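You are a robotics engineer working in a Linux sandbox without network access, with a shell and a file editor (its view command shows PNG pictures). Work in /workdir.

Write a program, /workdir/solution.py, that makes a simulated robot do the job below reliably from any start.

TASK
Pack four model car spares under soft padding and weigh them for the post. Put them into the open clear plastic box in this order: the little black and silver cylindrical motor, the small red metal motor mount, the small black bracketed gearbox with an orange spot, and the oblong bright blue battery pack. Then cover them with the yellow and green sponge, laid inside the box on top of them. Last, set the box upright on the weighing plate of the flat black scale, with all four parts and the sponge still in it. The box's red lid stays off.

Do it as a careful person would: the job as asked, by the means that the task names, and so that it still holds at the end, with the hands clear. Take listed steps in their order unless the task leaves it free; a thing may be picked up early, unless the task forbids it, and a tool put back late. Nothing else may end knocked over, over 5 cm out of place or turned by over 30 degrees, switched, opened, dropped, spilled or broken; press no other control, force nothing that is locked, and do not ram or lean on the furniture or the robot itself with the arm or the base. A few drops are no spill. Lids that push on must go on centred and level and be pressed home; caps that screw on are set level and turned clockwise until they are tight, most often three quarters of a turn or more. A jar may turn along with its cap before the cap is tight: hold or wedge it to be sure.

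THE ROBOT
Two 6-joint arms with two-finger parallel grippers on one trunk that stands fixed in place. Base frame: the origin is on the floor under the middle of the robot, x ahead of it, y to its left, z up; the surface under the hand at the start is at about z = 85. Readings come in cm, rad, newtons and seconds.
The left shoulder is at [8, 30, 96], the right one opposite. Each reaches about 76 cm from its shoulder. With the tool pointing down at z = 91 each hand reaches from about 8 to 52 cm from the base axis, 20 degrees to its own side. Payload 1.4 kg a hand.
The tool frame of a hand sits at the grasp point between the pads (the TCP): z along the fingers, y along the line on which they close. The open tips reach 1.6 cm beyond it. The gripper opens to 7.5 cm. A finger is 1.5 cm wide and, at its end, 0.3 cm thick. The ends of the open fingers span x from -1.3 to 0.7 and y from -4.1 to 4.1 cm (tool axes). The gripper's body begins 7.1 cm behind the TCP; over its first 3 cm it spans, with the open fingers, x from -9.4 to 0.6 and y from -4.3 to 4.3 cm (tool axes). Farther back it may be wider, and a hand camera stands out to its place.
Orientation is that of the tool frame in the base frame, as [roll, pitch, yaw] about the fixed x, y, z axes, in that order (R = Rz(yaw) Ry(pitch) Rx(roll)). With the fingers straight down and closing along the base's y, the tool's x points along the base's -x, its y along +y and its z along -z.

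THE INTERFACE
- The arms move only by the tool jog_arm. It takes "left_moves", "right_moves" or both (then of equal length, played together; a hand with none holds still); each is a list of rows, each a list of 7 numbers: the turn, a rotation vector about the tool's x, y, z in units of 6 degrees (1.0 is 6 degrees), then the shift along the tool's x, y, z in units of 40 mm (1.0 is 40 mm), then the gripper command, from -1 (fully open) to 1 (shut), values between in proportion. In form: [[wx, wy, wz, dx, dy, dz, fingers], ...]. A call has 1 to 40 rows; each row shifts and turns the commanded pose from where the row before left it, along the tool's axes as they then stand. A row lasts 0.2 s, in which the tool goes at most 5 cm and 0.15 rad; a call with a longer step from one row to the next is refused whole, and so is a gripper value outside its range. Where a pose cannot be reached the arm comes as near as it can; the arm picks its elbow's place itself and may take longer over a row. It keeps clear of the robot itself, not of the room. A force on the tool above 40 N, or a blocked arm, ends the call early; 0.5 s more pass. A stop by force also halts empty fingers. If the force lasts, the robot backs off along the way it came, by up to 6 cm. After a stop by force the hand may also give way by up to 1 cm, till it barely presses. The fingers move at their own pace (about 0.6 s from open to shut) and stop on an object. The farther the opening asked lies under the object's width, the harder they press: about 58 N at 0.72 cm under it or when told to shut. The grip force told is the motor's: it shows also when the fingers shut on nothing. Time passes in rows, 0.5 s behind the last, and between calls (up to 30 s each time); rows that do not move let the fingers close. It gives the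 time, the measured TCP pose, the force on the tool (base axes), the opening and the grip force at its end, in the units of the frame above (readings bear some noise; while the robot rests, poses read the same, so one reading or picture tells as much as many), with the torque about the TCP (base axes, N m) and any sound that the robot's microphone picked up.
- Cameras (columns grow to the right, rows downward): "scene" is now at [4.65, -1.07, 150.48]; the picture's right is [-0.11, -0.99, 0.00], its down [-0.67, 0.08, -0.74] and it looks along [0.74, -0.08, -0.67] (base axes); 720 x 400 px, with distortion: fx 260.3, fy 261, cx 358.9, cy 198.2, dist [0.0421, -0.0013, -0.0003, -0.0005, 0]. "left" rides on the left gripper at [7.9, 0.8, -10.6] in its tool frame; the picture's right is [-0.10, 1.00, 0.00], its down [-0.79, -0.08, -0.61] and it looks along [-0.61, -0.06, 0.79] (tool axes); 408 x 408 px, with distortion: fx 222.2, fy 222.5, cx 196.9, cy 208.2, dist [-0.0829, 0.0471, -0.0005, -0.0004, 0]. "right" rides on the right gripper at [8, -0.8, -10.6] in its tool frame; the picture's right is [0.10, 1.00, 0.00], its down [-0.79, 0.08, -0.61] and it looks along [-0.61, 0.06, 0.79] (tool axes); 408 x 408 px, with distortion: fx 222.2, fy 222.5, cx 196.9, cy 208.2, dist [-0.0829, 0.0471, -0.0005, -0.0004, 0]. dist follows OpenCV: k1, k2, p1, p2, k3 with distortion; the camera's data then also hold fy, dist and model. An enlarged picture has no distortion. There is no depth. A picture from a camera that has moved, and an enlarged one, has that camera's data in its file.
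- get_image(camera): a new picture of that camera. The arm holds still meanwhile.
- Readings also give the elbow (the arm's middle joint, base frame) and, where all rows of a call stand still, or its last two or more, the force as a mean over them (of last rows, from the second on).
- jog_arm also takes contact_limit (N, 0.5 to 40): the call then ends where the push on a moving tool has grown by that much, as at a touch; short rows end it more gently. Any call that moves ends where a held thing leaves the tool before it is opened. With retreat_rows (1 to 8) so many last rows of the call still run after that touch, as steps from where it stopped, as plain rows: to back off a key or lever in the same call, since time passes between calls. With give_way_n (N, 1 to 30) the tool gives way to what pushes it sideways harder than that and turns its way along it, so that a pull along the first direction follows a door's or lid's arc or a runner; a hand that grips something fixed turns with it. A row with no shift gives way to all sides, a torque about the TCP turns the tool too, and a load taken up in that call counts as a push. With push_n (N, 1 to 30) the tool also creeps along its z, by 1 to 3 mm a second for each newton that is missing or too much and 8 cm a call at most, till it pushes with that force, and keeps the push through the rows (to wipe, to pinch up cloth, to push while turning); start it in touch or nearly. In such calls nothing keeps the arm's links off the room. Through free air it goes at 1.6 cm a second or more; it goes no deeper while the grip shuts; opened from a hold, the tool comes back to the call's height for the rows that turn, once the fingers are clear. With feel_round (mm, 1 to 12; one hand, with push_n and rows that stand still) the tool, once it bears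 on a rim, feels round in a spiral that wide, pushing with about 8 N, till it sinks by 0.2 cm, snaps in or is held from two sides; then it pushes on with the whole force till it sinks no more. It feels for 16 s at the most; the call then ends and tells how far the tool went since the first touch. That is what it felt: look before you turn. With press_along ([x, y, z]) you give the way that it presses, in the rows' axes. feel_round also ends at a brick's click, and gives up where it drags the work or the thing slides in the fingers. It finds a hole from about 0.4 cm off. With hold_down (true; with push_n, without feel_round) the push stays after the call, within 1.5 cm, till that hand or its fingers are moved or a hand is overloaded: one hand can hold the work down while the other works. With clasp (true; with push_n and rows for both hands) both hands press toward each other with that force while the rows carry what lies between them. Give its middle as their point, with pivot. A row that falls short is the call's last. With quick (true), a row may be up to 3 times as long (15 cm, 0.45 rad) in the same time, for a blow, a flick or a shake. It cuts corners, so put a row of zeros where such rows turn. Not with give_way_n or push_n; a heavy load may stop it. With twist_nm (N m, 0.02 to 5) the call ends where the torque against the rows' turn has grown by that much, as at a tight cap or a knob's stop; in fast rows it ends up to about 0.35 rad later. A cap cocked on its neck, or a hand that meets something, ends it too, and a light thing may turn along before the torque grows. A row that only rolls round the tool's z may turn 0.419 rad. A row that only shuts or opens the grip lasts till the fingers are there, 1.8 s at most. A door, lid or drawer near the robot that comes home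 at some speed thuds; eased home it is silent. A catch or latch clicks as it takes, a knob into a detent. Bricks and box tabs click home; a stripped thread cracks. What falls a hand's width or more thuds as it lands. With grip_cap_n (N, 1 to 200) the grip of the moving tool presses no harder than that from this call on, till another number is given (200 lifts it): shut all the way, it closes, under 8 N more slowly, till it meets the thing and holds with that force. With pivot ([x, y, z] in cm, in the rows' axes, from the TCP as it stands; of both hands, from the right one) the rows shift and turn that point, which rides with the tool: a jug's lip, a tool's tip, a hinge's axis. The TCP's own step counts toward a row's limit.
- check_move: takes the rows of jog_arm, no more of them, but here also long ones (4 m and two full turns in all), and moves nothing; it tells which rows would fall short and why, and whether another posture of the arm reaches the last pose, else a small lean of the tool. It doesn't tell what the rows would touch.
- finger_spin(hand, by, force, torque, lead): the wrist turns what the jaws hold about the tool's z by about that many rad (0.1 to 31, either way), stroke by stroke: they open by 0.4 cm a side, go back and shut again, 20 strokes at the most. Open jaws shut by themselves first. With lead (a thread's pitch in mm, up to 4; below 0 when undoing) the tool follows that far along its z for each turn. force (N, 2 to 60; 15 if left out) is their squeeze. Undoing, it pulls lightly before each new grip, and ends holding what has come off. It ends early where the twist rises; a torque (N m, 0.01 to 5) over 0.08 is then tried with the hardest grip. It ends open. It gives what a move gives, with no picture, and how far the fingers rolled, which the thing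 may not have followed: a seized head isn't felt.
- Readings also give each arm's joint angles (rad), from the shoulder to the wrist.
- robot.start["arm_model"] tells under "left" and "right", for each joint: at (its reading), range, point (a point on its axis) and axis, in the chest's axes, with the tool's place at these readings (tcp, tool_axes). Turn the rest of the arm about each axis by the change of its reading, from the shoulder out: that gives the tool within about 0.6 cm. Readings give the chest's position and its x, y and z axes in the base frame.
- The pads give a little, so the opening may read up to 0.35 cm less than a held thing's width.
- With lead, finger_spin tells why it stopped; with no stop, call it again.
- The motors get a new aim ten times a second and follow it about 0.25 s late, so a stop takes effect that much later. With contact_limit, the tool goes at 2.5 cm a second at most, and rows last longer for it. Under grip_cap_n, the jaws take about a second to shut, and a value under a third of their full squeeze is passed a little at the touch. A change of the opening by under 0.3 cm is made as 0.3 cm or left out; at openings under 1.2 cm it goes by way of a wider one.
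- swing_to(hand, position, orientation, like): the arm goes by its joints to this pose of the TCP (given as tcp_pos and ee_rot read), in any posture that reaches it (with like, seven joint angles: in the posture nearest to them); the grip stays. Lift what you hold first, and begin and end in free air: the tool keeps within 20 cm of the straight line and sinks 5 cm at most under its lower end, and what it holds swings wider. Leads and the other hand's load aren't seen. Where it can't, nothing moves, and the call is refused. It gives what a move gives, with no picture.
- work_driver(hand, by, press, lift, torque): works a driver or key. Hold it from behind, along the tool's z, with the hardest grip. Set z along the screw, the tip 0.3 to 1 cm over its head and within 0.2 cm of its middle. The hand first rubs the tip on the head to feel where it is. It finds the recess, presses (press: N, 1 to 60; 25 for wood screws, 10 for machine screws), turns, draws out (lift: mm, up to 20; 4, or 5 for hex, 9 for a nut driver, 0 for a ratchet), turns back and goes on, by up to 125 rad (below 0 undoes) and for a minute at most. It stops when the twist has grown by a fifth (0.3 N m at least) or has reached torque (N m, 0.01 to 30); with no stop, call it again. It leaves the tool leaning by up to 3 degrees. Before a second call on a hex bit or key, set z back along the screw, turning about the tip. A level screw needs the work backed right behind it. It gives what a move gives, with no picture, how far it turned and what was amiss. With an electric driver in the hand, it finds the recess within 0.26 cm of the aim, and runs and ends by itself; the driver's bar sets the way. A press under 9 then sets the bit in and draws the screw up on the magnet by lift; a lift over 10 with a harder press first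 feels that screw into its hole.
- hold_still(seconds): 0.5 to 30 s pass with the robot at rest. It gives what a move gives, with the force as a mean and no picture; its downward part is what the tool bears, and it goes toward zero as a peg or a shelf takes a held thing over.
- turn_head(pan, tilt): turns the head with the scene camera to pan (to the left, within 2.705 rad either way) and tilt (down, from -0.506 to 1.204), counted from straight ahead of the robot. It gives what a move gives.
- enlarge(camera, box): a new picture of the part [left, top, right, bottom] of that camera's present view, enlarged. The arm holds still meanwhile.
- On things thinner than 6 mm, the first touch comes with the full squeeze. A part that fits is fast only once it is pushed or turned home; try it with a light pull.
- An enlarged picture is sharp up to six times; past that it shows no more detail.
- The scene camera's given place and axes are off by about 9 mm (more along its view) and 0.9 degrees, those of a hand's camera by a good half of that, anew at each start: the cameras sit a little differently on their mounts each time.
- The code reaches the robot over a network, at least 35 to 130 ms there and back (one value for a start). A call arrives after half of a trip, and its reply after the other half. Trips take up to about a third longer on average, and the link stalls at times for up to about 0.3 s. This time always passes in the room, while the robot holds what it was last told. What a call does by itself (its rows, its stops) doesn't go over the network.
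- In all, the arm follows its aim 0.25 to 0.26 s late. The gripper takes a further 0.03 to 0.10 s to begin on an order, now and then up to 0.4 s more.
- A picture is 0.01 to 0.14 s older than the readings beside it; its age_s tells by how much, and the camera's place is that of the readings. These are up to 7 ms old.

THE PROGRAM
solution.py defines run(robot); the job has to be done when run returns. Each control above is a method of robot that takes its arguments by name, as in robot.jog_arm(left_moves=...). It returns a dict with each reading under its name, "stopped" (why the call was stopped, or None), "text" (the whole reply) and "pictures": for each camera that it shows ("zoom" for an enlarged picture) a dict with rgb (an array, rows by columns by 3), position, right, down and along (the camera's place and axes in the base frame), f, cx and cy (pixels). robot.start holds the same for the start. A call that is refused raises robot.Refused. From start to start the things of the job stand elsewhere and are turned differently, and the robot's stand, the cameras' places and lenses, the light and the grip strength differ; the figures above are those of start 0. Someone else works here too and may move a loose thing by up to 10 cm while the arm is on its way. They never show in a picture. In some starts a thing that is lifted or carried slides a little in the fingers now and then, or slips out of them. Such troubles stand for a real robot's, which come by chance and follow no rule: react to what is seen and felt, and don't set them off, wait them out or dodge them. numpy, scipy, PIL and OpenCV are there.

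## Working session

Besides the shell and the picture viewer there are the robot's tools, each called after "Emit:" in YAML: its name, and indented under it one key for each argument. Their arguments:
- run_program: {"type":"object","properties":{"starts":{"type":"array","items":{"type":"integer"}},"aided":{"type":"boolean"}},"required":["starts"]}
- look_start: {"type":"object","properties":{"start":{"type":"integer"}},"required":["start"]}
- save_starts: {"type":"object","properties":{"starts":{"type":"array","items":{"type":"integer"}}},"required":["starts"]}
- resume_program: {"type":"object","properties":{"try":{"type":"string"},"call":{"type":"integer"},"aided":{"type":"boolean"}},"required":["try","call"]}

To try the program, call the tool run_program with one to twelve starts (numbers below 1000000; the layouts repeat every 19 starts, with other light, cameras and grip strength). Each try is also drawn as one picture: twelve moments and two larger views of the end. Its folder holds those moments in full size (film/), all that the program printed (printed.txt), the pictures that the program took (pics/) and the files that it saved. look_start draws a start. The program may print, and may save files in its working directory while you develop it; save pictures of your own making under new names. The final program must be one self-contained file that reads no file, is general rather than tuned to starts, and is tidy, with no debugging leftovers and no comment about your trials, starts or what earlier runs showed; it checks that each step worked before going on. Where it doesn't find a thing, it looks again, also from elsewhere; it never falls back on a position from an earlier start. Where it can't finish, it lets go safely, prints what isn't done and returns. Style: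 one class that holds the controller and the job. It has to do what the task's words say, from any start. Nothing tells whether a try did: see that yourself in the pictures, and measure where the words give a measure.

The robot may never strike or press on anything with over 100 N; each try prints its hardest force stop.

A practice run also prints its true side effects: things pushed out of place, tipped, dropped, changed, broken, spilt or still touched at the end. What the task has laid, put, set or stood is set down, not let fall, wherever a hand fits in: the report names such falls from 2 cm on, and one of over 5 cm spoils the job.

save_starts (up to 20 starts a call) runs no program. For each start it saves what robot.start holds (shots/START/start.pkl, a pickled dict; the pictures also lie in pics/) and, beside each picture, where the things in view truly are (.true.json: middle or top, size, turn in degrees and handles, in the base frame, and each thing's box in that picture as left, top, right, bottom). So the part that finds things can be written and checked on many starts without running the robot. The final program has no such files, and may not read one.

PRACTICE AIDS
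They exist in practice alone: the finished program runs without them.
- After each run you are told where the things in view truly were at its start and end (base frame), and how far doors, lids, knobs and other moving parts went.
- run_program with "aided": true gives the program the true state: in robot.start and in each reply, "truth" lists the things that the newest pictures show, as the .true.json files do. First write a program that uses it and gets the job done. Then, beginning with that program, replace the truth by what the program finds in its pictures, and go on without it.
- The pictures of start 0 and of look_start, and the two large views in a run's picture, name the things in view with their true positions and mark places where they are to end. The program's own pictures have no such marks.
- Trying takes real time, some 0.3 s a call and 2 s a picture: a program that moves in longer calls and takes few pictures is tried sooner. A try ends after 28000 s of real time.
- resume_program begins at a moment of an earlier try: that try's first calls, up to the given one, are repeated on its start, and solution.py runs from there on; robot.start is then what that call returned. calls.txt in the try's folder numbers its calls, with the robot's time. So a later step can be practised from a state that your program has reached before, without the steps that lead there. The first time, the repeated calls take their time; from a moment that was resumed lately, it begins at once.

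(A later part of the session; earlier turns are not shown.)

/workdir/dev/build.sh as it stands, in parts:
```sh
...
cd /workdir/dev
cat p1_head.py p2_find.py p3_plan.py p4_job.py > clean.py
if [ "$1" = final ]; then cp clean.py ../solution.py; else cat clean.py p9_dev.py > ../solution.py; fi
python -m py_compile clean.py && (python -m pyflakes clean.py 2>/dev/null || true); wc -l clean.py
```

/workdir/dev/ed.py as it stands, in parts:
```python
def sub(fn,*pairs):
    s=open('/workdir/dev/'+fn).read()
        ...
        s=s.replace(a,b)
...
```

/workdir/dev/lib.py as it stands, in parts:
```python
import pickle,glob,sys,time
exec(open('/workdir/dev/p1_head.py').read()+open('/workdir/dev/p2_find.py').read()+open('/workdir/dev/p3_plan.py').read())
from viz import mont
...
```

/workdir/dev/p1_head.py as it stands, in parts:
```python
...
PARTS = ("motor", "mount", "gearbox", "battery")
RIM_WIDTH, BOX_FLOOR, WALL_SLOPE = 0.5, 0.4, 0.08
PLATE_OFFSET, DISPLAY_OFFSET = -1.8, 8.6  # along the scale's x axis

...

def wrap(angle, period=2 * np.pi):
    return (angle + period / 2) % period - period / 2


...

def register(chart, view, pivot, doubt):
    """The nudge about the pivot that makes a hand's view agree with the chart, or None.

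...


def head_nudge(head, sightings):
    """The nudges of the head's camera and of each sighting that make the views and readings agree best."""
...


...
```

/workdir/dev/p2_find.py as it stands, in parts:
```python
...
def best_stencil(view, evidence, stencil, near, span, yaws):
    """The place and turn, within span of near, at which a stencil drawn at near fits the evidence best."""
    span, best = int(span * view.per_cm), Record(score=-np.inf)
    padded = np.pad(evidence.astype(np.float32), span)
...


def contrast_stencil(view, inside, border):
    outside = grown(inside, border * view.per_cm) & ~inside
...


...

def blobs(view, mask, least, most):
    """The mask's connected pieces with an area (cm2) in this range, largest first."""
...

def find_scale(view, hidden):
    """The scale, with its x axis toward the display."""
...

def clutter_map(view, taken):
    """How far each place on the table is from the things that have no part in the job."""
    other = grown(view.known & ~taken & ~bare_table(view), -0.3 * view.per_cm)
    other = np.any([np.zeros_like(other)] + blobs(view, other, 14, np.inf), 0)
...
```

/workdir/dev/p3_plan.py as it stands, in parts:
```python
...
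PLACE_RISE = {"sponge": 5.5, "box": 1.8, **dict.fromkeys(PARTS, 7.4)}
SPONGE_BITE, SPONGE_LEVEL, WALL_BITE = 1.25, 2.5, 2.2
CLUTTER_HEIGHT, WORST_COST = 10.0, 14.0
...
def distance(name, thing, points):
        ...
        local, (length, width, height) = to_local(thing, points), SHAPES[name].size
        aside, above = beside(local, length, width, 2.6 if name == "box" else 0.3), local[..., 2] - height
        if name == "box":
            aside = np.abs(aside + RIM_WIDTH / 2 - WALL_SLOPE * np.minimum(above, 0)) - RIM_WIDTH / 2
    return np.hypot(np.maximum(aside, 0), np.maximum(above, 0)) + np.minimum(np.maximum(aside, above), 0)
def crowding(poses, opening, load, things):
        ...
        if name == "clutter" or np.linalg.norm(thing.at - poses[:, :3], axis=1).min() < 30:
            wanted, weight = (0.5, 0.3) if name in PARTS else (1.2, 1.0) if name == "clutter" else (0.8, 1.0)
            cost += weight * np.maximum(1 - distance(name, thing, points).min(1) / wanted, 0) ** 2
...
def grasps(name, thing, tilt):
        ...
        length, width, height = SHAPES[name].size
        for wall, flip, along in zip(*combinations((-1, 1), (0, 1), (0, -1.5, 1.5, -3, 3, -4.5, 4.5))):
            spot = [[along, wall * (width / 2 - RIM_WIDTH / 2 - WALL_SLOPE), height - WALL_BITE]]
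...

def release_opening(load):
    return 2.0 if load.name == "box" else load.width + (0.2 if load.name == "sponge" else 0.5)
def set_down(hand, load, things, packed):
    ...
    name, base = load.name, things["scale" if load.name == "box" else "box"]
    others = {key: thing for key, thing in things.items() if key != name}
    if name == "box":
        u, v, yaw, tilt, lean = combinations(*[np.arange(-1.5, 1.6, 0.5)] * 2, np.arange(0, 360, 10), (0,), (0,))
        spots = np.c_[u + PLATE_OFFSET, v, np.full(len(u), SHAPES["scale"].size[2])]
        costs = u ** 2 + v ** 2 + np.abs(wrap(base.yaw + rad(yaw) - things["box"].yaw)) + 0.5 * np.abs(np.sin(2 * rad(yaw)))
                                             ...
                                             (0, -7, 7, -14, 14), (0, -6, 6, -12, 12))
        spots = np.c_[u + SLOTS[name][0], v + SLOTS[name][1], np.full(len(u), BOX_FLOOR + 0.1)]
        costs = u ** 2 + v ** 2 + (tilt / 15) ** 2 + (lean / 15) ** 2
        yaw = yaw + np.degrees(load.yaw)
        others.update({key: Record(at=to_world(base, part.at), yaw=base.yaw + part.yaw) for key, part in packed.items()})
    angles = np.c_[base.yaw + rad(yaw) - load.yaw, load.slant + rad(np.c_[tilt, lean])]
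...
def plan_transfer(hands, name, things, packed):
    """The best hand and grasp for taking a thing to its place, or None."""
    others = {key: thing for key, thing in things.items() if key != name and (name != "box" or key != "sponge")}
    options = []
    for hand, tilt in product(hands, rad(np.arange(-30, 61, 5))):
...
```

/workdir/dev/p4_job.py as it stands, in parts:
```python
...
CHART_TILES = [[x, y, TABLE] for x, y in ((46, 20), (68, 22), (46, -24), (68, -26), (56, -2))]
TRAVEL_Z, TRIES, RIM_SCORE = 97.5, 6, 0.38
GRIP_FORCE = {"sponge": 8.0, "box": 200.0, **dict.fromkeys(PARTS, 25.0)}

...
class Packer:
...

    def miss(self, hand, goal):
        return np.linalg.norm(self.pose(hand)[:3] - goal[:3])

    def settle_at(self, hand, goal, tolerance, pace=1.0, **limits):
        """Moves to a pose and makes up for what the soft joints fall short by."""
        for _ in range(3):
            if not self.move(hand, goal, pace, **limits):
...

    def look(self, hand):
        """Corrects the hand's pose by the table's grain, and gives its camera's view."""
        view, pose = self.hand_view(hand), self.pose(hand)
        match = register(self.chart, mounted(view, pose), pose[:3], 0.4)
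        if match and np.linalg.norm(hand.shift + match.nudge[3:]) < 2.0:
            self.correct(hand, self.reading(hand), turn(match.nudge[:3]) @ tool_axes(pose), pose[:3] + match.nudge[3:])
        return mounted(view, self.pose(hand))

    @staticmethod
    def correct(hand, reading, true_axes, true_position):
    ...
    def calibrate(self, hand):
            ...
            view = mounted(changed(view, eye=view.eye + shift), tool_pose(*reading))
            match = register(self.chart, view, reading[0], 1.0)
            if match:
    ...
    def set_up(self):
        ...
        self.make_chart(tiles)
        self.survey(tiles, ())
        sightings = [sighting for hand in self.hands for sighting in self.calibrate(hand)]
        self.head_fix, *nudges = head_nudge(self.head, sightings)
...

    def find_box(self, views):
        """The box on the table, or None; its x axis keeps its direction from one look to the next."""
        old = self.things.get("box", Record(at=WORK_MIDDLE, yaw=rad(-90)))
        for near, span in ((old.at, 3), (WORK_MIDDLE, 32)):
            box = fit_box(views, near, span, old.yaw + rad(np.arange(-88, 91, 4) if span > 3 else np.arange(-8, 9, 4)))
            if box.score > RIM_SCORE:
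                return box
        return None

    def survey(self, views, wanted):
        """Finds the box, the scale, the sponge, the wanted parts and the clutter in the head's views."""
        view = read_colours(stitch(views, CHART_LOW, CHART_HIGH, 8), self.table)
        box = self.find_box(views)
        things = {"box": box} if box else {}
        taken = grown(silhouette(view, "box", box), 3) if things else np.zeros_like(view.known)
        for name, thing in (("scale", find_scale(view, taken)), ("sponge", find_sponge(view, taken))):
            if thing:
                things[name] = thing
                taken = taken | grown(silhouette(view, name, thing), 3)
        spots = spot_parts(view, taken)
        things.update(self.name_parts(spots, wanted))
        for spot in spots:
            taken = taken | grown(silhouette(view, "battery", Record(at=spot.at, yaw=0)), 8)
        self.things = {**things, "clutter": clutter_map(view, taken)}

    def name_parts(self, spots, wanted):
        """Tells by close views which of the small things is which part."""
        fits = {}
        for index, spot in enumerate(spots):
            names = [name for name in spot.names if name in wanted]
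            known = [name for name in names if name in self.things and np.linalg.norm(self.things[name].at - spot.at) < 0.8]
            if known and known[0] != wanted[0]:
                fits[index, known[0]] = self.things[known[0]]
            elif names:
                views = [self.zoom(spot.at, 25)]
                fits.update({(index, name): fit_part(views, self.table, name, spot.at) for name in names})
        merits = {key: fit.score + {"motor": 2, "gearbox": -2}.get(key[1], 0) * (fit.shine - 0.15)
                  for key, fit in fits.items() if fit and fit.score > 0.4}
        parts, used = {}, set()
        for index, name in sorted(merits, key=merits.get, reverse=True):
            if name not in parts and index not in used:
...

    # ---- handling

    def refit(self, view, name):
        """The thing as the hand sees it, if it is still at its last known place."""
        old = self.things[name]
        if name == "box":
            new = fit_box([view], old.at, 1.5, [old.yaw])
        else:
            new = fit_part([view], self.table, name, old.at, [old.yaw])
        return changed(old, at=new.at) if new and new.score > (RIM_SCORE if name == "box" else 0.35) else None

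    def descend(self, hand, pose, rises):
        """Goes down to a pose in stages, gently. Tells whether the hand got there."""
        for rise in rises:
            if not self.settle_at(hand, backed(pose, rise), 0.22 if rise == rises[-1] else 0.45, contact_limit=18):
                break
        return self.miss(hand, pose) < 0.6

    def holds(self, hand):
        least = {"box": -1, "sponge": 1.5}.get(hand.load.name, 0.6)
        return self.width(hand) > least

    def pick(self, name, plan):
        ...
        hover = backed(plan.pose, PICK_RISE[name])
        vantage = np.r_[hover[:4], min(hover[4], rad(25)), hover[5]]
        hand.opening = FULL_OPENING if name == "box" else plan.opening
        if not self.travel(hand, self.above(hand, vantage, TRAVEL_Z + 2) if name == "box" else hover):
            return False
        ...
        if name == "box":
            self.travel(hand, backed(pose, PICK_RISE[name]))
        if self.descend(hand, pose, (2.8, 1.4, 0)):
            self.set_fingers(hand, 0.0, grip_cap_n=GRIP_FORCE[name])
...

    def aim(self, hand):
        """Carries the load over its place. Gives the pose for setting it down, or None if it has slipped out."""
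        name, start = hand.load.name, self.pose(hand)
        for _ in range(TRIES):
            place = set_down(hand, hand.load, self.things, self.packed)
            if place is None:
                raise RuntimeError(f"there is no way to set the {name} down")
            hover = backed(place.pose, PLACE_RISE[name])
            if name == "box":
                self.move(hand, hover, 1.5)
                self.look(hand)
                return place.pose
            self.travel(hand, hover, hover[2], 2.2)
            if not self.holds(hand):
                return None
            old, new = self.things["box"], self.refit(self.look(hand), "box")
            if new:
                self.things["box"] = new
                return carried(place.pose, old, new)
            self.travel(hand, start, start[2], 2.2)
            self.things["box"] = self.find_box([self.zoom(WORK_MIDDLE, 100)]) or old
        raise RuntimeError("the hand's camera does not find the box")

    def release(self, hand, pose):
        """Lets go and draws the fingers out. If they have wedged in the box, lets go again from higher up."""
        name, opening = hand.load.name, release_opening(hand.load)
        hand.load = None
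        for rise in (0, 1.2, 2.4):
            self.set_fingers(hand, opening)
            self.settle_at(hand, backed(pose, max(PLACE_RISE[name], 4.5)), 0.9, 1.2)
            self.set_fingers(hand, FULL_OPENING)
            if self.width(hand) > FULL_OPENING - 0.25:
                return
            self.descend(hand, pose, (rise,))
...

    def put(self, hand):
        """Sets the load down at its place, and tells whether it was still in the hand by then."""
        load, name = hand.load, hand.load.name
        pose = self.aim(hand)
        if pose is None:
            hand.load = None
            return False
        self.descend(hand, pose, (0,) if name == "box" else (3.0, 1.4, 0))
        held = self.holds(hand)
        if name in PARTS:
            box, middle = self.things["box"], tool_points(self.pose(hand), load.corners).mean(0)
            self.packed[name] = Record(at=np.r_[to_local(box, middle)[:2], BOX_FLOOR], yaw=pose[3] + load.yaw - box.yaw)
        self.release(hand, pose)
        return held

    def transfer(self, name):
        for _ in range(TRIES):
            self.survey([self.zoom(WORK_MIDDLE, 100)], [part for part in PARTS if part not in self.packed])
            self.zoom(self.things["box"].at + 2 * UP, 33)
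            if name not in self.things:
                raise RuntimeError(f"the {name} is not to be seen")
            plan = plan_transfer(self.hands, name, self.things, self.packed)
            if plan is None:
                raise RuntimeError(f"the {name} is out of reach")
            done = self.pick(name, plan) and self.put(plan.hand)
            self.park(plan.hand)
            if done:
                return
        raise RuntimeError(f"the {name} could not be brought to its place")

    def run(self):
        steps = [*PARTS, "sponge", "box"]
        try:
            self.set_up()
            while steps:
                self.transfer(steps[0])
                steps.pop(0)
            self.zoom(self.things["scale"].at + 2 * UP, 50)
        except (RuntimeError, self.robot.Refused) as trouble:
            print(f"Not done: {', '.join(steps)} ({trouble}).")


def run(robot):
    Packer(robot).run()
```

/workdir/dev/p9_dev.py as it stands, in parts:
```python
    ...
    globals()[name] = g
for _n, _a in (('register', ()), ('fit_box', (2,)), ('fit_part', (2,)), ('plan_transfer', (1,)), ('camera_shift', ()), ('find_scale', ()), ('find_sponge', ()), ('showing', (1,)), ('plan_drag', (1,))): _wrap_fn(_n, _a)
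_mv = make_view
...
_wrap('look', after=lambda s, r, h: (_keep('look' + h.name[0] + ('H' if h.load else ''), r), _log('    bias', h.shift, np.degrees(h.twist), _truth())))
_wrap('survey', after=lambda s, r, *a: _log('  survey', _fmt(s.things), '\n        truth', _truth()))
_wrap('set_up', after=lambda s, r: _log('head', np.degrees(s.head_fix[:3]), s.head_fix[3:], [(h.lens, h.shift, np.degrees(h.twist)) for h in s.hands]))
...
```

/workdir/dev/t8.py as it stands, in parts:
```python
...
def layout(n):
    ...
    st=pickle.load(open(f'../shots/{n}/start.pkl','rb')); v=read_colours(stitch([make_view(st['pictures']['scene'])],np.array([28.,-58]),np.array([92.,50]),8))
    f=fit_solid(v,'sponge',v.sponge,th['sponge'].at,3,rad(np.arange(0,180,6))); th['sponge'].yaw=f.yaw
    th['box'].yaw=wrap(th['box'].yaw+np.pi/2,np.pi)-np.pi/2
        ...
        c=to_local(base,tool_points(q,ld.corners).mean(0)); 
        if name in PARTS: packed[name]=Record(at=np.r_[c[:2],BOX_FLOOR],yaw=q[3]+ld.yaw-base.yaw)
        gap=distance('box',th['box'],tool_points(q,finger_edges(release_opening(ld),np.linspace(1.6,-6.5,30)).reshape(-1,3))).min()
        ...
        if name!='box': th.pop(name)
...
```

View /tmp/a.png

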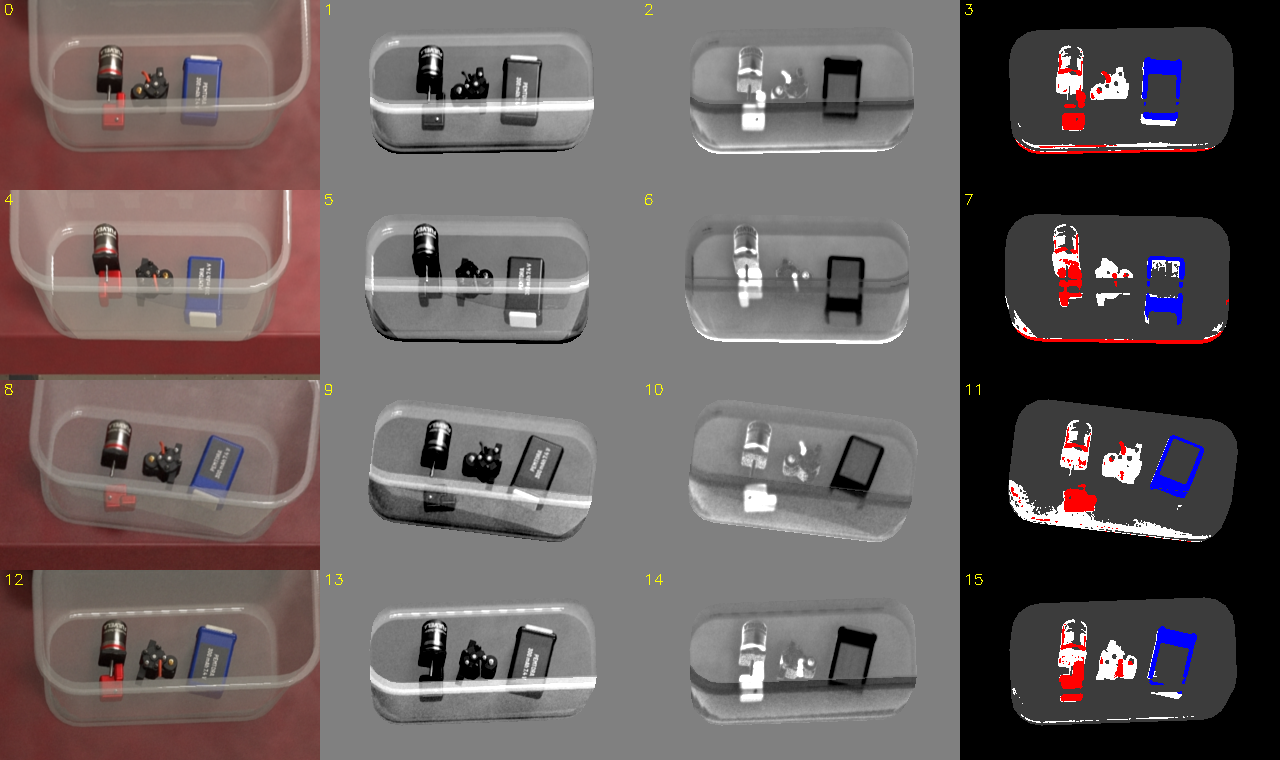

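```bash
cd /workdir/dev && python - <<'E'
from ed import *
sub('p1_head.py','RIM_WIDTH, BOX_FLOOR, WALL_SLOPE = 0.5, 0.4, 0.08','RIM_WIDTH, RIM_CORNER, WALL_THICKNESS, WALL_SLOPE, BOX_FLOOR = 0.5, 2.6, 0.7, 0.08, 0.4')
between('p1_head.py','def register(','def head_nudge','''def register(chart, view, pivot, doubt, least):
    """The nudge about the pivot that makes a hand's view agree with the chart in at least so many patches, or None.

    The doubt says how large each of the nudge's six numbers may well be."""
    nudge = np.zeros(6)
    for half, reach, tolerance in ((2.5, 1.5 + 45 * doubt[0], 0.7), (2.0, 1.5, 0.35), (1.5, 0.6, 0.2)):
        now = nudged(view, nudge, pivot)
        sources, targets = match_grain(chart, now, half, reach)
        if len(sources) < 0.6 * least:
            return None
        rays = (sources - now.eye) @ now.axes
        good = cv2.estimateAffine2D(sources[:, :2].copy(), targets[:, :2].copy(),
                                    ransacReprojThreshold=tolerance)[1].ravel() > 0
        for _ in range(3):
            nudge = least_squares(
                lambda x: np.r_[misses(nudged(view, x, pivot), rays, targets)[good].ravel() * 1.5 / tolerance, x / doubt],
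                nudge, loss="soft_l1").x
            good = np.linalg.norm(misses(nudged(view, nudge, pivot), rays, targets), axis=1) < tolerance
    if good.sum() < max(least, 0.5 * len(good)):
        return None
    return Record(nudge=nudge, rays=rays[good], targets=targets[good])


''')
between('p2_find.py','def contrast_stencil','def blobs','''def contrast_stencil(inside, outside):
    return (inside / max(inside.sum(), 1) - outside / max(outside.sum(), 1)) / 2


def fit_stencil(view, evidence, visible, stencil, near, span, yaws, least_share):
    """Searches coarsely, then finely. A score of 1 is a perfect fit of as much as is visible."""
    best = best_stencil(view, evidence * visible, stencil, near, span, yaws)
    finer = (yaws[1] - yaws[0]) * np.linspace(-1, 1, 9) if len(yaws) > 1 else 0
    best = best_stencil(view, evidence * visible, stencil, best.at, 0.7, np.atleast_1d(best.yaw + finer))
    return changed(best, score=best.score / max((np.abs(stencil(best)) * visible).sum(), least_share))


def fit_solid(view, name, mask, visible, near, span, yaws):
    """Fits a thing's silhouette to a mask."""
    def stencil(pose):
        inside = silhouette(view, name, pose)
        return contrast_stencil(inside, grown(inside, (0.4 if name in PARTS else 1.0) * view.per_cm) & ~inside)
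    return fit_stencil(view, 2.0 * mask - 1, visible, stencil, near, span, yaws, 0.6)


def within_rim(view, box, inset):
    """The pixels that lie within the box's rim by at least this much."""
    length, width, height = SHAPES["box"].size
    ring = outline(length / 2 - inset, width / 2 - inset, RIM_CORNER - inset)
    return paint(view, [to_world(box, np.insert(ring, 2, height - 0.1, axis=1))])


def fit_box(views, near, span, yaws):
    """Fits the box by its rim, which is a milky ring."""
    view = stitch(views, near[:2] - span - 11, near[:2] + span + 11, 8 if span > 3 else 14,
                  near[2] + SHAPES["box"].size[2] - 0.1)
    fine, wide = (blur(view.logs[..., 1:].min(-1), sigma * view.per_cm, view.seen) for sigma in (0.08, 0.5))

    def stencil(pose):
        rings = [within_rim(view, pose, inset) for inset in (-0.55, -0.15, 0.05, RIM_WIDTH, 0.65, 0.95)]
        return contrast_stencil(rings[2] & ~rings[3], rings[0] & ~rings[1] | rings[4] & ~rings[5])
    return fit_stencil(view, np.clip((fine - wide) / 0.04, -1, 1), view.seen, stencil, near, span, yaws, 0.25)


''')
sub('p2_find.py','span, best = int(span * view.per_cm), Record(score=-np.inf)','span, best = int(span * view.per_cm), Record(at=near, yaw=0.0, score=-1.0)')
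between('p2_find.py','def find_scale','def clutter_map','''def covered(view, things, margin=0.3):
    """The pixels that these things cover."""
    pieces = [to_world(thing, piece) for name, thing in things.items() for piece in SHAPES[name].pieces]
    return grown(paint(view, pieces), margin * view.per_cm)


def find_scale(view, visible, old):
    """The scale, with its x axis toward the display, or None."""
    def display(fit):
        window = paint(view, [to_world(fit, np.insert(outline(0.9, 2.6, 0.1) + [DISPLAY_OFFSET, 0], 2, 1.8, axis=1))])
        return (contrast_stencil(window, grown(window, 0.8 * view.per_cm) & ~window) * view.light).sum()
    if old:
        fit = fit_solid(view, "scale", view.grey, visible, old.at, 1.5, old.yaw + rad([-3, 0, 3]))
        if fit.score > 0.75:
            return fit
    places = [foot(view, blob, 1.8) for blob in blobs(view, grown(view.grey & visible, -1.2 * view.per_cm), 30, 600)]
    fits = [fit_solid(view, "scale", view.grey, visible, at, 8, rad(np.arange(0, 180, 6))) for at in places]
    fits = [changed(fit, yaw=fit.yaw + flip) for fit in fits for flip in (0, np.pi) if fit.score > 0.6]
    return max((fit for fit in fits if within_reach(fit.at)), key=lambda fit: fit.score + display(fit), default=None)


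def find_sponge(view, visible):
    places = [foot(view, blob, 3.2) for blob in blobs(view, view.sponge & visible, 25, 125)
              if (blob & view.green).sum() > 0.05 * blob.sum()]
    fits = [fit_solid(view, "sponge", view.sponge, visible, at, 4, rad(np.arange(0, 180, 6)))
            for at in places if within_reach(at)]
    return max((fit for fit in fits if fit.score > 0.6), key=lambda fit: fit.score, default=None)


def spot_parts(view, visible):
    """Rough places of small things that lie alone on the table, each with the parts that it may be."""
    spots = []
    for names, mask, least, most in ((["battery"], view.blue, 0.8, 18), (["mount"], view.vivid, 0.8, 7),
                                     (["motor", "gearbox"], view.grey, 1.5, 13)):
        for blob in blobs(view, mask & visible, least, most):
            hull = paint(view, [view.grid[blob]])
            depth = cv2.distanceTransform(blob.astype(np.uint8), cv2.DIST_L2, 3).max() / view.per_cm
            around = grown(hull, 1.4 * view.per_cm) & ~grown(hull, 0.7 * view.per_cm) & visible
            alone = (around & bare_table(view)).sum() > 0.4 * around.sum()
            if alone and (len(names) == 1 or depth > 0.45) and within_reach(foot(view, hull, 1.1)):
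                spots.append(Record(at=foot(view, hull, 1.1), names=names))
                visible = visible & ~grown(hull, 0.7 * view.per_cm if "battery" in names else 2)
    return spots


def fit_small(views, table, things, name, near, yaws):
    """Fits a part or the sponge in a close view. Its shine is the share of it that is not dark."""
    reach = SHAPES[name].size[0] + 4
    view = read_colours(stitch(views, near[:2] - reach, near[:2] + reach, 20 if name in PARTS else 10), table)
    mask = {"mount": view.vivid, "sponge": view.sponge, "battery": view.grey | view.blue}.get(name, view.grey | view.vivid)
    others = {key: things[key] for key in ("box", "scale", "sponge") if key in things and key != name}
    visible = view.known & (~covered(view, others, 0.15) | mask & ~view.grey)
    fit = fit_solid(view, name, mask, visible, near, 1.8, yaws)
    body = silhouette(view, name, fit) & view.grey & visible
    return changed(fit, shine=(view.light[body] > -0.15).sum() / max(body.sum(), 1))


def find_packed(views, box, name, packed):
    """A part on the box's floor besides the packed ones, or None. Such parts are given in the box's frame."""
    view = stitch(views, box.at[:2] - 11, box.at[:2] + 11, 16)
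    floor = paint(view, [to_world(box, prism(6.6, 3.0, 1.8, 1.8, at=(0, 0))[20:]),
                         to_world(box, prism(6.4, 2.8, BOX_FLOOR, 1.8)[20:])]) & (view.seen > 0)
    colours, contrast = np.dstack([view.logs[..., 1], *hues(view.logs)]), np.zeros_like(view.logs)
    direct, through_wall = floor & within_rim(view, box, 0.7), floor & ~within_rim(view, box, -0.15)
    for zone, gain in ((direct, 1.0), (through_wall, 1.8)):
        if zone.any():
            contrast[zone] = gain * (colours[zone] - np.median(colours[zone], axis=0))
    dark, red, blue = contrast[..., 0] < -0.2, contrast[..., 1] > 0.25, contrast[..., 2] < -0.2
    mask = {"mount": red, "battery": paint(view, [view.grid[blob] for blob in blobs(view, blue, 0.3, 15)]) | blue}.get(name, dark)
    visible = (direct | through_wall) & ~covered(view, {key: placed(box, part) for key, part in packed.items()}, 0.2)
    fit = fit_solid(view, name, mask, visible, box.at + BOX_FLOOR * UP, 7, rad(np.arange(0, 360, 15)))
    return Record(at=to_local(box, fit.at), yaw=fit.yaw - box.yaw, score=fit.score) if fit.score > 0.3 else None


def find_cover(views, box):
    """The sponge that lies in the box, in the box's frame, or None."""
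    view = stitch(views, box.at[:2] - 12, box.at[:2] + 12, 10, box.at[2] + SPONGE_TOP)
    red, yellow = hues(view.logs)
    mask = (red < 0.04) & (yellow > 0.1) | (yellow > 0.4) & (red < 0.8 * yellow)
    near = box.at + (SPONGE_TOP - SHAPES["sponge"].size[2]) * UP
    visible = within_rim(view, box, 0.7) | ~covered(view, {"box": box})
    fit = fit_solid(view, "sponge", mask, visible, near, 5, box.yaw + rad(np.arange(-88, 90, 8)))
    return Record(at=to_local(box, fit.at), yaw=wrap(fit.yaw - box.yaw, np.pi), score=fit.score) if fit.score > 0.4 else None


''')
sub('p2_find.py','prism(6.6, 3.0, 1.8, 1.8, at=(0, 0))[20:]','prism(6.6, 3.0, 1.8, 1.8)[20:]','def clutter_map(view, taken):','def clutter_map(view, visible):','view.known & ~taken & ~bare_table(view)','visible & ~bare_table(view)')
sub('p1_head.py','''def wrap(''','''def placed(box, inner):
    """A pose given in the box's frame, in the base frame."""
    return Record(at=to_world(box, inner.at), yaw=box.yaw + inner.yaw)


def wrap(''','PLATE_OFFSET, DISPLAY_OFFSET =','SPONGE_TOP = 5.0  # over the foot of the packed box\nPLATE_OFFSET, DISPLAY_OFFSET =')
sub('p3_plan.py','SPONGE_BITE, SPONGE_LEVEL, WALL_BITE = 1.25, 2.5, 2.2','SPONGE_BITE, SPONGE_LEVEL, WALL_BITE = 1.1, 2.7, 2.4',
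'width, 2.6 if name','width, RIM_CORNER if name',
'np.abs(aside + RIM_WIDTH / 2 - WALL_SLOPE * np.minimum(above, 0)) - RIM_WIDTH / 2','np.abs(aside + WALL_THICKNESS / 2 - WALL_SLOPE * np.minimum(above, 0)) - WALL_THICKNESS / 2',
'''        others.update({key: Record(at=to_world(base, part.at), yaw=base.yaw + part.yaw) for key, part in packed.items()})''','''        others.update({key: placed(base, part) for key, part in packed.items()})''',
'''    others = {key: thing for key, thing in things.items() if key != name and (name != "box" or key != "sponge")}
''','''    others = {key: thing for key, thing in things.items() if key != name}
    if "sponge" in packed:
        others["sponge"] = placed(things["box"], packed["sponge"])
''','''(0.5, 0.3) if name in PARTS else (1.2, 1.0) if name == "clutter" else (0.8, 1.0)''','''{"box": (0.7, 1), "scale": (0.8, 1), "clutter": (1.2, 1)}.get(name, (0.5, 0.3))''',
'BOX_FLOOR + 0.1)]','BOX_FLOOR + 0.15)]')
between('p3_plan.py','        for wall, flip, along in zip(','        return\n','''        walls = [(side, length / 2, 0) for side in (0, 180)] + list(product((90, 270), [width / 2], (0, -2.5, 2.5, -5, 5)))
        for (side, out, along), flip in product(walls, (-90, 90)):
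            spot = np.array([[out - WALL_THICKNESS / 2 - WALL_SLOPE, along, height - WALL_BITE]])
            axes = turn([0, WALL_SLOPE, 0]) @ tool_axes(np.array([0, 0, 0, rad(flip), tilt, 0]))
            anchor = FINGERTIP - [0.3, 0, 1.0]
            pose = poses_at(spot, tool_pose(UP, axes)[None, 3:], anchor, fingertips(0))
            yield Record(poses=carried(pose, origin, changed(thing, yaw=thing.yaw + rad(side))),
                         costs=np.array([0.15 * along ** 2]), width=WALL_THICKNESS, opening=2.4)
''')
between('p4_job.py','    def miss(self','    def settle_at','''    def miss(self, hand, goal):
        """How far the tool is from a pose, in cm; a tenth of a rad counts as half a cm."""
        error = self.pose(hand) - goal
        return max(np.linalg.norm(error[:3]), 5 * np.abs(wrap(error[3:])).max())

''')
between('p4_job.py','    def look(self','    @staticmethod','''    def look(self, hand):
        """Corrects the hand's pose by the table's grain, and gives its camera's view."""
        view, pose = self.hand_view(hand), self.pose(hand)
        match = register(self.chart, mounted(view, pose), pose[:3], POSTURE_DOUBT, 14)
        if match and np.linalg.norm(hand.shift + match.nudge[3:]) < 2.5:
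            self.correct(hand, self.reading(hand), turn(match.nudge[:3]) @ tool_axes(pose), pose[:3] + match.nudge[3:])
        return mounted(view, self.pose(hand))

''')
sub('p4_job.py','register(self.chart, view, reading[0], 1.0)','register(self.chart, view, reading[0], READING_DOUBT, 30)',
'TRAVEL_Z, TRIES, RIM_SCORE = 97.5, 6, 0.38','''TRAVEL_Z, TRIES = 97.5, 7
READING_DOUBT, POSTURE_DOUBT = np.array([0.08] * 3 + [1.0] * 3), np.array([0.006] * 3 + [0.5, 0.5, 0.2])''',
'''        self.survey(tiles, ())
''','''        self.survey(tiles)
''')
between('p4_job.py','    def find_box(self','    # ---- handling','''    def find_box(self, views):
        """The box on the table or on the scale, or None; its x axis keeps its direction from look to look."""
        old = self.things.get("box", Record(at=WORK_MIDDLE, yaw=rad(-90)))
        box = fit_box(views, old.at, 1.5, old.yaw + rad([-4, 0, 4]))
        if box.score < 0.6:
            box = fit_box(views, WORK_MIDDLE, 32, old.yaw + rad(np.arange(-88, 91, 4)))
        if box.score < 0.4:
            return None
        on_scale = "scale" in self.things and distance("scale", self.things["scale"], box.at * [1, 1, 0]) < 0
        level, height = TABLE + on_scale * SHAPES["scale"].size[2], SHAPES["box"].size[2]
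        near = cast(views[0].eye, box.at + height * UP - views[0].eye, level + height) - height * UP
        return fit_box(views, near, 1.0, box.yaw + rad([-2, 0, 2]))

    def survey(self, views=None):
        """Finds what lies on the table in the head's view."""
        wanted = [] if views else [name for name in PARTS if name not in self.packed]
        views = views or [self.zoom(WORK_MIDDLE, 100)]
        view = read_colours(stitch(views, CHART_LOW, CHART_HIGH, 8), self.table)
        things = {}
        for name, find in (("box", lambda visible: self.find_box(views)),
                           ("scale", lambda visible: find_scale(view, visible, self.things.get("scale"))),
                           ("sponge", lambda visible: None if "sponge" in self.packed else find_sponge(view, visible))):
            thing = find(view.known & ~covered(view, things))
            if thing:
                things[name] = thing
        visible = view.known & (~covered(view, things) | view.blue | view.vivid)
        spots = [spot for spot in spot_parts(view, visible)
                 if "box" not in things or beside(to_local(things["box"], spot.at), 15, 8, RIM_CORNER) > 0]
        things.update(self.name_parts(spots, wanted, things, lambda spot: self.zoom(spot.at, 25)))
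        for spot in spots:
            visible &= np.linalg.norm(view.grid - spot.at, axis=-1) > 3
        self.things = {**things, "clutter": clutter_map(view, visible)}

    def name_parts(self, spots, wanted, things, close_view):
        """Tells by close views which of the small things is which of the wanted parts."""
        fits = {}
        for index, spot in enumerate(spots):
            names = [name for name in spot.names if name in wanted]
            known = [name for name in names if name in self.things and np.linalg.norm(self.things[name].at - spot.at) < 0.8]
            if known and known[0] != wanted[0]:
                fits[index, known[0]] = self.things[known[0]]
            elif names:
                views, yaws = [close_view(spot)], rad(np.arange(0, 360, 10))
                fits.update({(index, name): fit_small(views, self.table, things, name, spot.at, yaws) for name in names})
        merits = {key: fit.score + {"motor": 2, "gearbox": -2}.get(key[1], 0) * (fit.shine - 0.15)
                  for key, fit in fits.items() if fit.score > 0.4}
        parts, used = {}, set()
        for index, name in sorted(merits, key=merits.get, reverse=True):
            if name not in parts and index not in used:
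                parts[name] = fits[index, name]
                used.add(index)
        return parts

    def is_placed(self, name):
        """Tells whether the head sees the thing where it belongs, and notes what is packed."""
        box = self.things.get("box")
        if name == "box":
            scale = self.things.get("scale")
            return bool(box and scale and np.linalg.norm(to_local(scale, box.at)[:2] - [PLATE_OFFSET, 0]) < 2.2)
        if name in self.things or not box:
            return False
        views = [self.zoom(box.at + 2 * UP, 36)]
        thing = find_cover(views, box) if name == "sponge" else find_packed(views, box, name, self.packed)
        if thing:
            self.packed[name] = thing
        return name in self.packed

''')
between('p4_job.py','    def refit(self','    def descend','''    def refit(self, view, name):
        """The thing as this view shows it, if it is still at its last known place."""
        old = self.things[name]
        if name == "box":
            new = fit_box([view], old.at, 1.5, [old.yaw])
        elif name == "scale":
            view = read_colours(stitch([view], old.at[:2] - 18, old.at[:2] + 18, 8), self.table)
            new = fit_solid(view, name, view.grey | view.sponge, view.known, old.at, 1.5, [old.yaw])
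        else:
            new = fit_small([view], self.table, self.things, name, old.at, [old.yaw])
        still = new.score > STILL_SCORE[name] and np.abs(new.at - old.at).max() < 1.5
        return changed(old, at=new.at) if still else None

    def vantage(self, hand, hover):
        """The pose, or a steeper one near it if the camera could not look down into the box from it."""
        if hover[4] < rad(36) and hover[2] > TABLE + 9:
            return hover
        return self.above(hand, np.r_[hover[:4], min(hover[4], rad(25)), hover[5]], TRAVEL_Z + 1)

''')
sub('p4_job.py','GRIP_FORCE = {','STILL_SCORE = {"box": 0.36, "scale": 0.5, "sponge": 0.5, **dict.fromkeys(PARTS, 0.33)}\nGRIP_FORCE = {',
'{"box": -1, "sponge": 1.5}','{"box": 0.1, "sponge": 1.5}',
'''        vantage = np.r_[hover[:4], min(hover[4], rad(25)), hover[5]]
''','',
'self.above(hand, vantage, TRAVEL_Z + 2) if name == "box" else hover','self.vantage(hand, hover) if name == "box" else hover',
'''            self.travel(hand, backed(pose, PICK_RISE[name]))
''','''            self.travel(hand, backed(pose, PICK_RISE[name]), TABLE + 11)
''')
between('p4_job.py','    def aim(self','    def release','''    def aim(self, hand):
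        """Carries the load over its place. Gives the pose for setting it down, or None if it has slipped out."""
        name, start = hand.load.name, self.pose(hand)
        base = "scale" if name == "box" else "box"
        for _ in range(TRIES):
            place = set_down(hand, hand.load, self.things, self.packed)
            if place is None:
                raise RuntimeError(f"there is no way to set the {name} down")
            hover = backed(place.pose, PLACE_RISE[name])
            self.carry(hand, hover if name == "box" else self.vantage(hand, hover))
            if not self.holds(hand):
                return None
            old = self.things[base]
            new = self.refit(self.zoom(old.at, 60) if name == "box" else self.look(hand), base)
            if new:
                self.things[base] = new
                pose = carried(place.pose, old, new)
                self.carry(hand, backed(pose, PLACE_RISE[name]))
                return pose if self.holds(hand) else None
            self.carry(hand, start)
            views = [self.zoom(WORK_MIDDLE, 100)]
            view = read_colours(stitch(views, CHART_LOW, CHART_HIGH, 8), self.table)
            self.things[base] = (find_scale(view, view.known, old) if name == "box" else self.find_box(views)) or old
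        raise RuntimeError(f"the {base} is not to be seen while the {name} is held over it")

    def carry(self, hand, goal):
        """Takes the load to a pose without letting it sink under the higher of the way's two ends."""
        if hand.load.name == "box":
            self.settle_at(hand, goal, 0.8, 1.3)
        elif self.miss(hand, goal) > 0.8:
            self.travel(hand, goal, max(goal[2], self.pose(hand)[2] - 0.5), 2.2)

''')
between('p4_job.py','    def put(self','def run(robot)','''    def put(self, hand):
        """Sets the load down at its place. Gives its pose in the box's frame, or None if it has slipped out."""
        load, pose = hand.load, self.aim(hand)
        if pose is None:
            hand.load = None
            return None
        self.descend(hand, pose, (-0.2,) if load.name == "box" else (3.0, 1.4, 0))
        box, corners, held = self.things["box"], tool_points(self.pose(hand), load.corners), self.holds(hand)
        self.release(hand, pose)
        foot_place = np.r_[corners.mean(0)[:2], corners[:, 2].min()]
        return Record(at=to_local(box, foot_place), yaw=pose[3] + load.yaw - box.yaw) if held else None

    def transfer(self, name):
        """Brings a thing to its place, trying again till the head sees it there."""
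        laid = None
        for _ in range(TRIES):
            if self.is_placed(name):
                return
            missing = [key for key in (name, "box", "scale" if name == "box" else "box") if key not in self.things]
            if missing == [name] and laid and name != "box":
                self.packed[name] = laid
                return
            if missing:
                raise RuntimeError(f"the {missing[0]} is not to be seen")
            plan = plan_transfer(self.hands, name, self.things, self.packed)
            if plan is None:
                raise RuntimeError(f"the {name} is out of reach")
            laid = self.put(plan.hand) if self.pick(name, plan) else None
            self.park(plan.hand)
            self.survey()
        if not self.is_placed(name):
            raise RuntimeError(f"the {name} could not be brought to its place")

    def run(self):
        steps = [*PARTS, "sponge", "box"]
        try:
            self.set_up()
            self.survey()
            while steps:
                self.transfer(steps[0])
                steps.pop(0)
            find_cover([self.zoom(self.things["box"].at + 2 * UP, 36)], self.things["box"])
        except (RuntimeError, self.robot.Refused) as trouble:
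            print(f"Not done: {', '.join(steps)} ({trouble}).")


''')
sub('p9_dev.py',"('fit_part', (2,))","('fit_small', (3,)), ('find_packed', (2,)), ('find_cover', ())",
"_wrap('survey', after","_wrap('refit', after=lambda s, r, v, n: _log('    refit', n, 'OK' if r else 'MOVED'))\n_wrap('survey', after")
sub('t8.py',"if name in PARTS: packed[name]=Record(at=np.r_[c[:2],BOX_FLOOR],yaw=q[3]+ld.yaw-base.yaw)","if name!='box': packed[name]=Record(at=np.r_[c[:2],BOX_FLOOR if name in PARTS else 1.8],yaw=q[3]+ld.yaw-base.yaw)",
"f=fit_solid(v,'sponge',v.sponge,th","f=fit_solid(v,'sponge',v.sponge,v.known,th","al{to_local(th[name],p.pose[:3])[0]:.1f}","al{to_local(th[name],p.pose[:3])[:2]}")
E
./build.sh; cat > t13.py <<'E'
exec(open('lib.py').read())
for run in ('006','007_start2','007_start1','007_start7','007_start8'):
    P=load(run); packed={}; o=run+' '
    Z=[p for p in P if p['tag'] in('zoom33','zoom50') and p['step']]
    steps=[*PARTS,'sponge','box']
    for k,name in enumerate(steps[:5]):
        pre=[p for p in Z if p['step']==name]; post=[p for p in Z if p['step']==steps[k+1]]
        if not post: break
        f=lambda p:(find_cover([view_of(p)],p['things']['box']) if name=='sponge' else find_packed([view_of(p)],p['things']['box'],name,packed))
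        a,b=f(pre[0]),f(post[0]); fm=lambda r:'None' if r is None else '(%.1f,%.1f y%.0f s%.2f)'%(*r.at[:2],np.degrees(r.yaw),r.score)
        o+=f'{name[:3]} {fm(a)}>{fm(b)} '
        if b: packed[name]=b
    print(o)
E
python t13.py; python t8.py 0 1 2 7 9 10 14 | sed 's/|mot.*|spo/spo/'
```

```text
1167 clean.py
006 mot None>(-3.2,0.6 y-6 s0.59) mou (-3.1,1.9 y-85 s0.52)>(-2.7,-1.3 y1 s0.80) gea (-3.0,1.4 y-3 s0.47)>(-0.2,-0.3 y196 s0.79) bat (-3.0,-0.5 y91 s0.49)>(2.5,0.0 y85 s0.85) 
007_start2 mot (6.0,1.5 y166 s0.67)>(-3.1,1.4 y169 s0.67) mou (-2.7,2.1 y236 s0.51)>(-3.0,-1.0 y0 s0.69) gea (-2.8,1.6 y60 s0.45)>(-0.1,-0.3 y260 s0.77) 
007_start1 mot None>(-3.0,1.1 y175 s0.64) mou (-2.8,2.0 y239 s0.55)>(-2.8,2.0 y244 s0.55) gea (-3.2,-0.1 y124 s0.50)>(-0.2,-0.3 y-3 s0.75) bat (-3.1,1.1 y87 s0.55)>(2.9,-0.5 y87 s0.88) 
007_start7 mot (-4.0,-3.3 y258 s0.42)>(-2.8,1.2 y183 s0.66) mou (-2.7,2.1 y266 s0.50)>(-2.3,-1.8 y273 s0.88) gea (-3.0,1.5 y112 s0.46)>(-0.1,0.4 y187 s0.72) bat (0.2,-0.2 y101 s0.45)>(3.3,0.3 y255 s0.89) spo None>(1.2,0.4 y0 s0.89) 
007_start8 mot None>(-3.0,1.1 y176 s0.67) mou (-2.8,2.0 y-90 s0.50)>(-2.6,-1.3 y-71 s0.61) gea (-3.1,1.4 y109 s0.45)>(-0.3,-0.2 y-20 s0.76) bat (-0.1,-0.4 y100 s0.42)>(3.0,-0.1 y257 s0.87) spo None>(0.4,0.2 y0 s0.93) 
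 0 spoR c0.0+1.8 t25 (0.2,0.0) h-180 g0.2 |boxL c0.1+0.0 t35 (-1.8,-0.0) h3 al[-7.7 -0.4] 18s
 1 spoR c3.1+2.5 t45 (0.3,-0.0) h-180 g0.2 |boxL c0.8+0.0 t55 (-1.8,-0.0) h7 al[-7.7 -0.5] 13s
 2 spoR c0.0+1.8 t25 (0.2,-0.0) h-180 g0.2 |boxR c0.0+0.0 t30 (-1.8,0.0) h-3 al[ 7.7 -0.4] 16s
 7 spoR c0.0+1.8 t25 (0.2,-0.0) h-180 g0.2 |boxR c0.0+0.1 t30 (-1.8,0.0) h-3 al[ 7.7 -0.4] 16s
 9 spoR c0.0+1.8 t25 (0.5,-0.0) h-180 g0.2 |boxR c0.0+0.0 t30 (-1.8,0.0) h-3 al[ 7.7 -0.4] 18s
10 |motL c0.1+1.0 t35 (-2.7,1.3) h10 g0.5 |mouL c0.2+1.8 t40 (-2.3,-1.3) h-10 g0.5 |geaR c0.5+1.0 t30 (0.4,0.0) h80 g0.6 |batL c0.0+3.4 t30 (4.0,-0.0) h-20 g0.3 sponge NONE |boxL c0.6+0.1 t50 (-1.8,0.0) h-95 al[-0.5 -4.1] 19s
14 |motL c0.2+2.5 t40 (-2.3,1.3) h10 g0.4 |mouL c0.2+4.1 t40 (-2.7,-1.3) h10 g0.2 |geaL c0.0+2.6 t30 (0.0,-0.0) h-20 g0.3 |batL c0.2+3.9 t40 (3.2,-0.0) h0 g0.0 sponge NONE |boxL c0.6+0.2 t50 (-1.8,0.0) h-95 al[-0.5 -4.1] 15s
```

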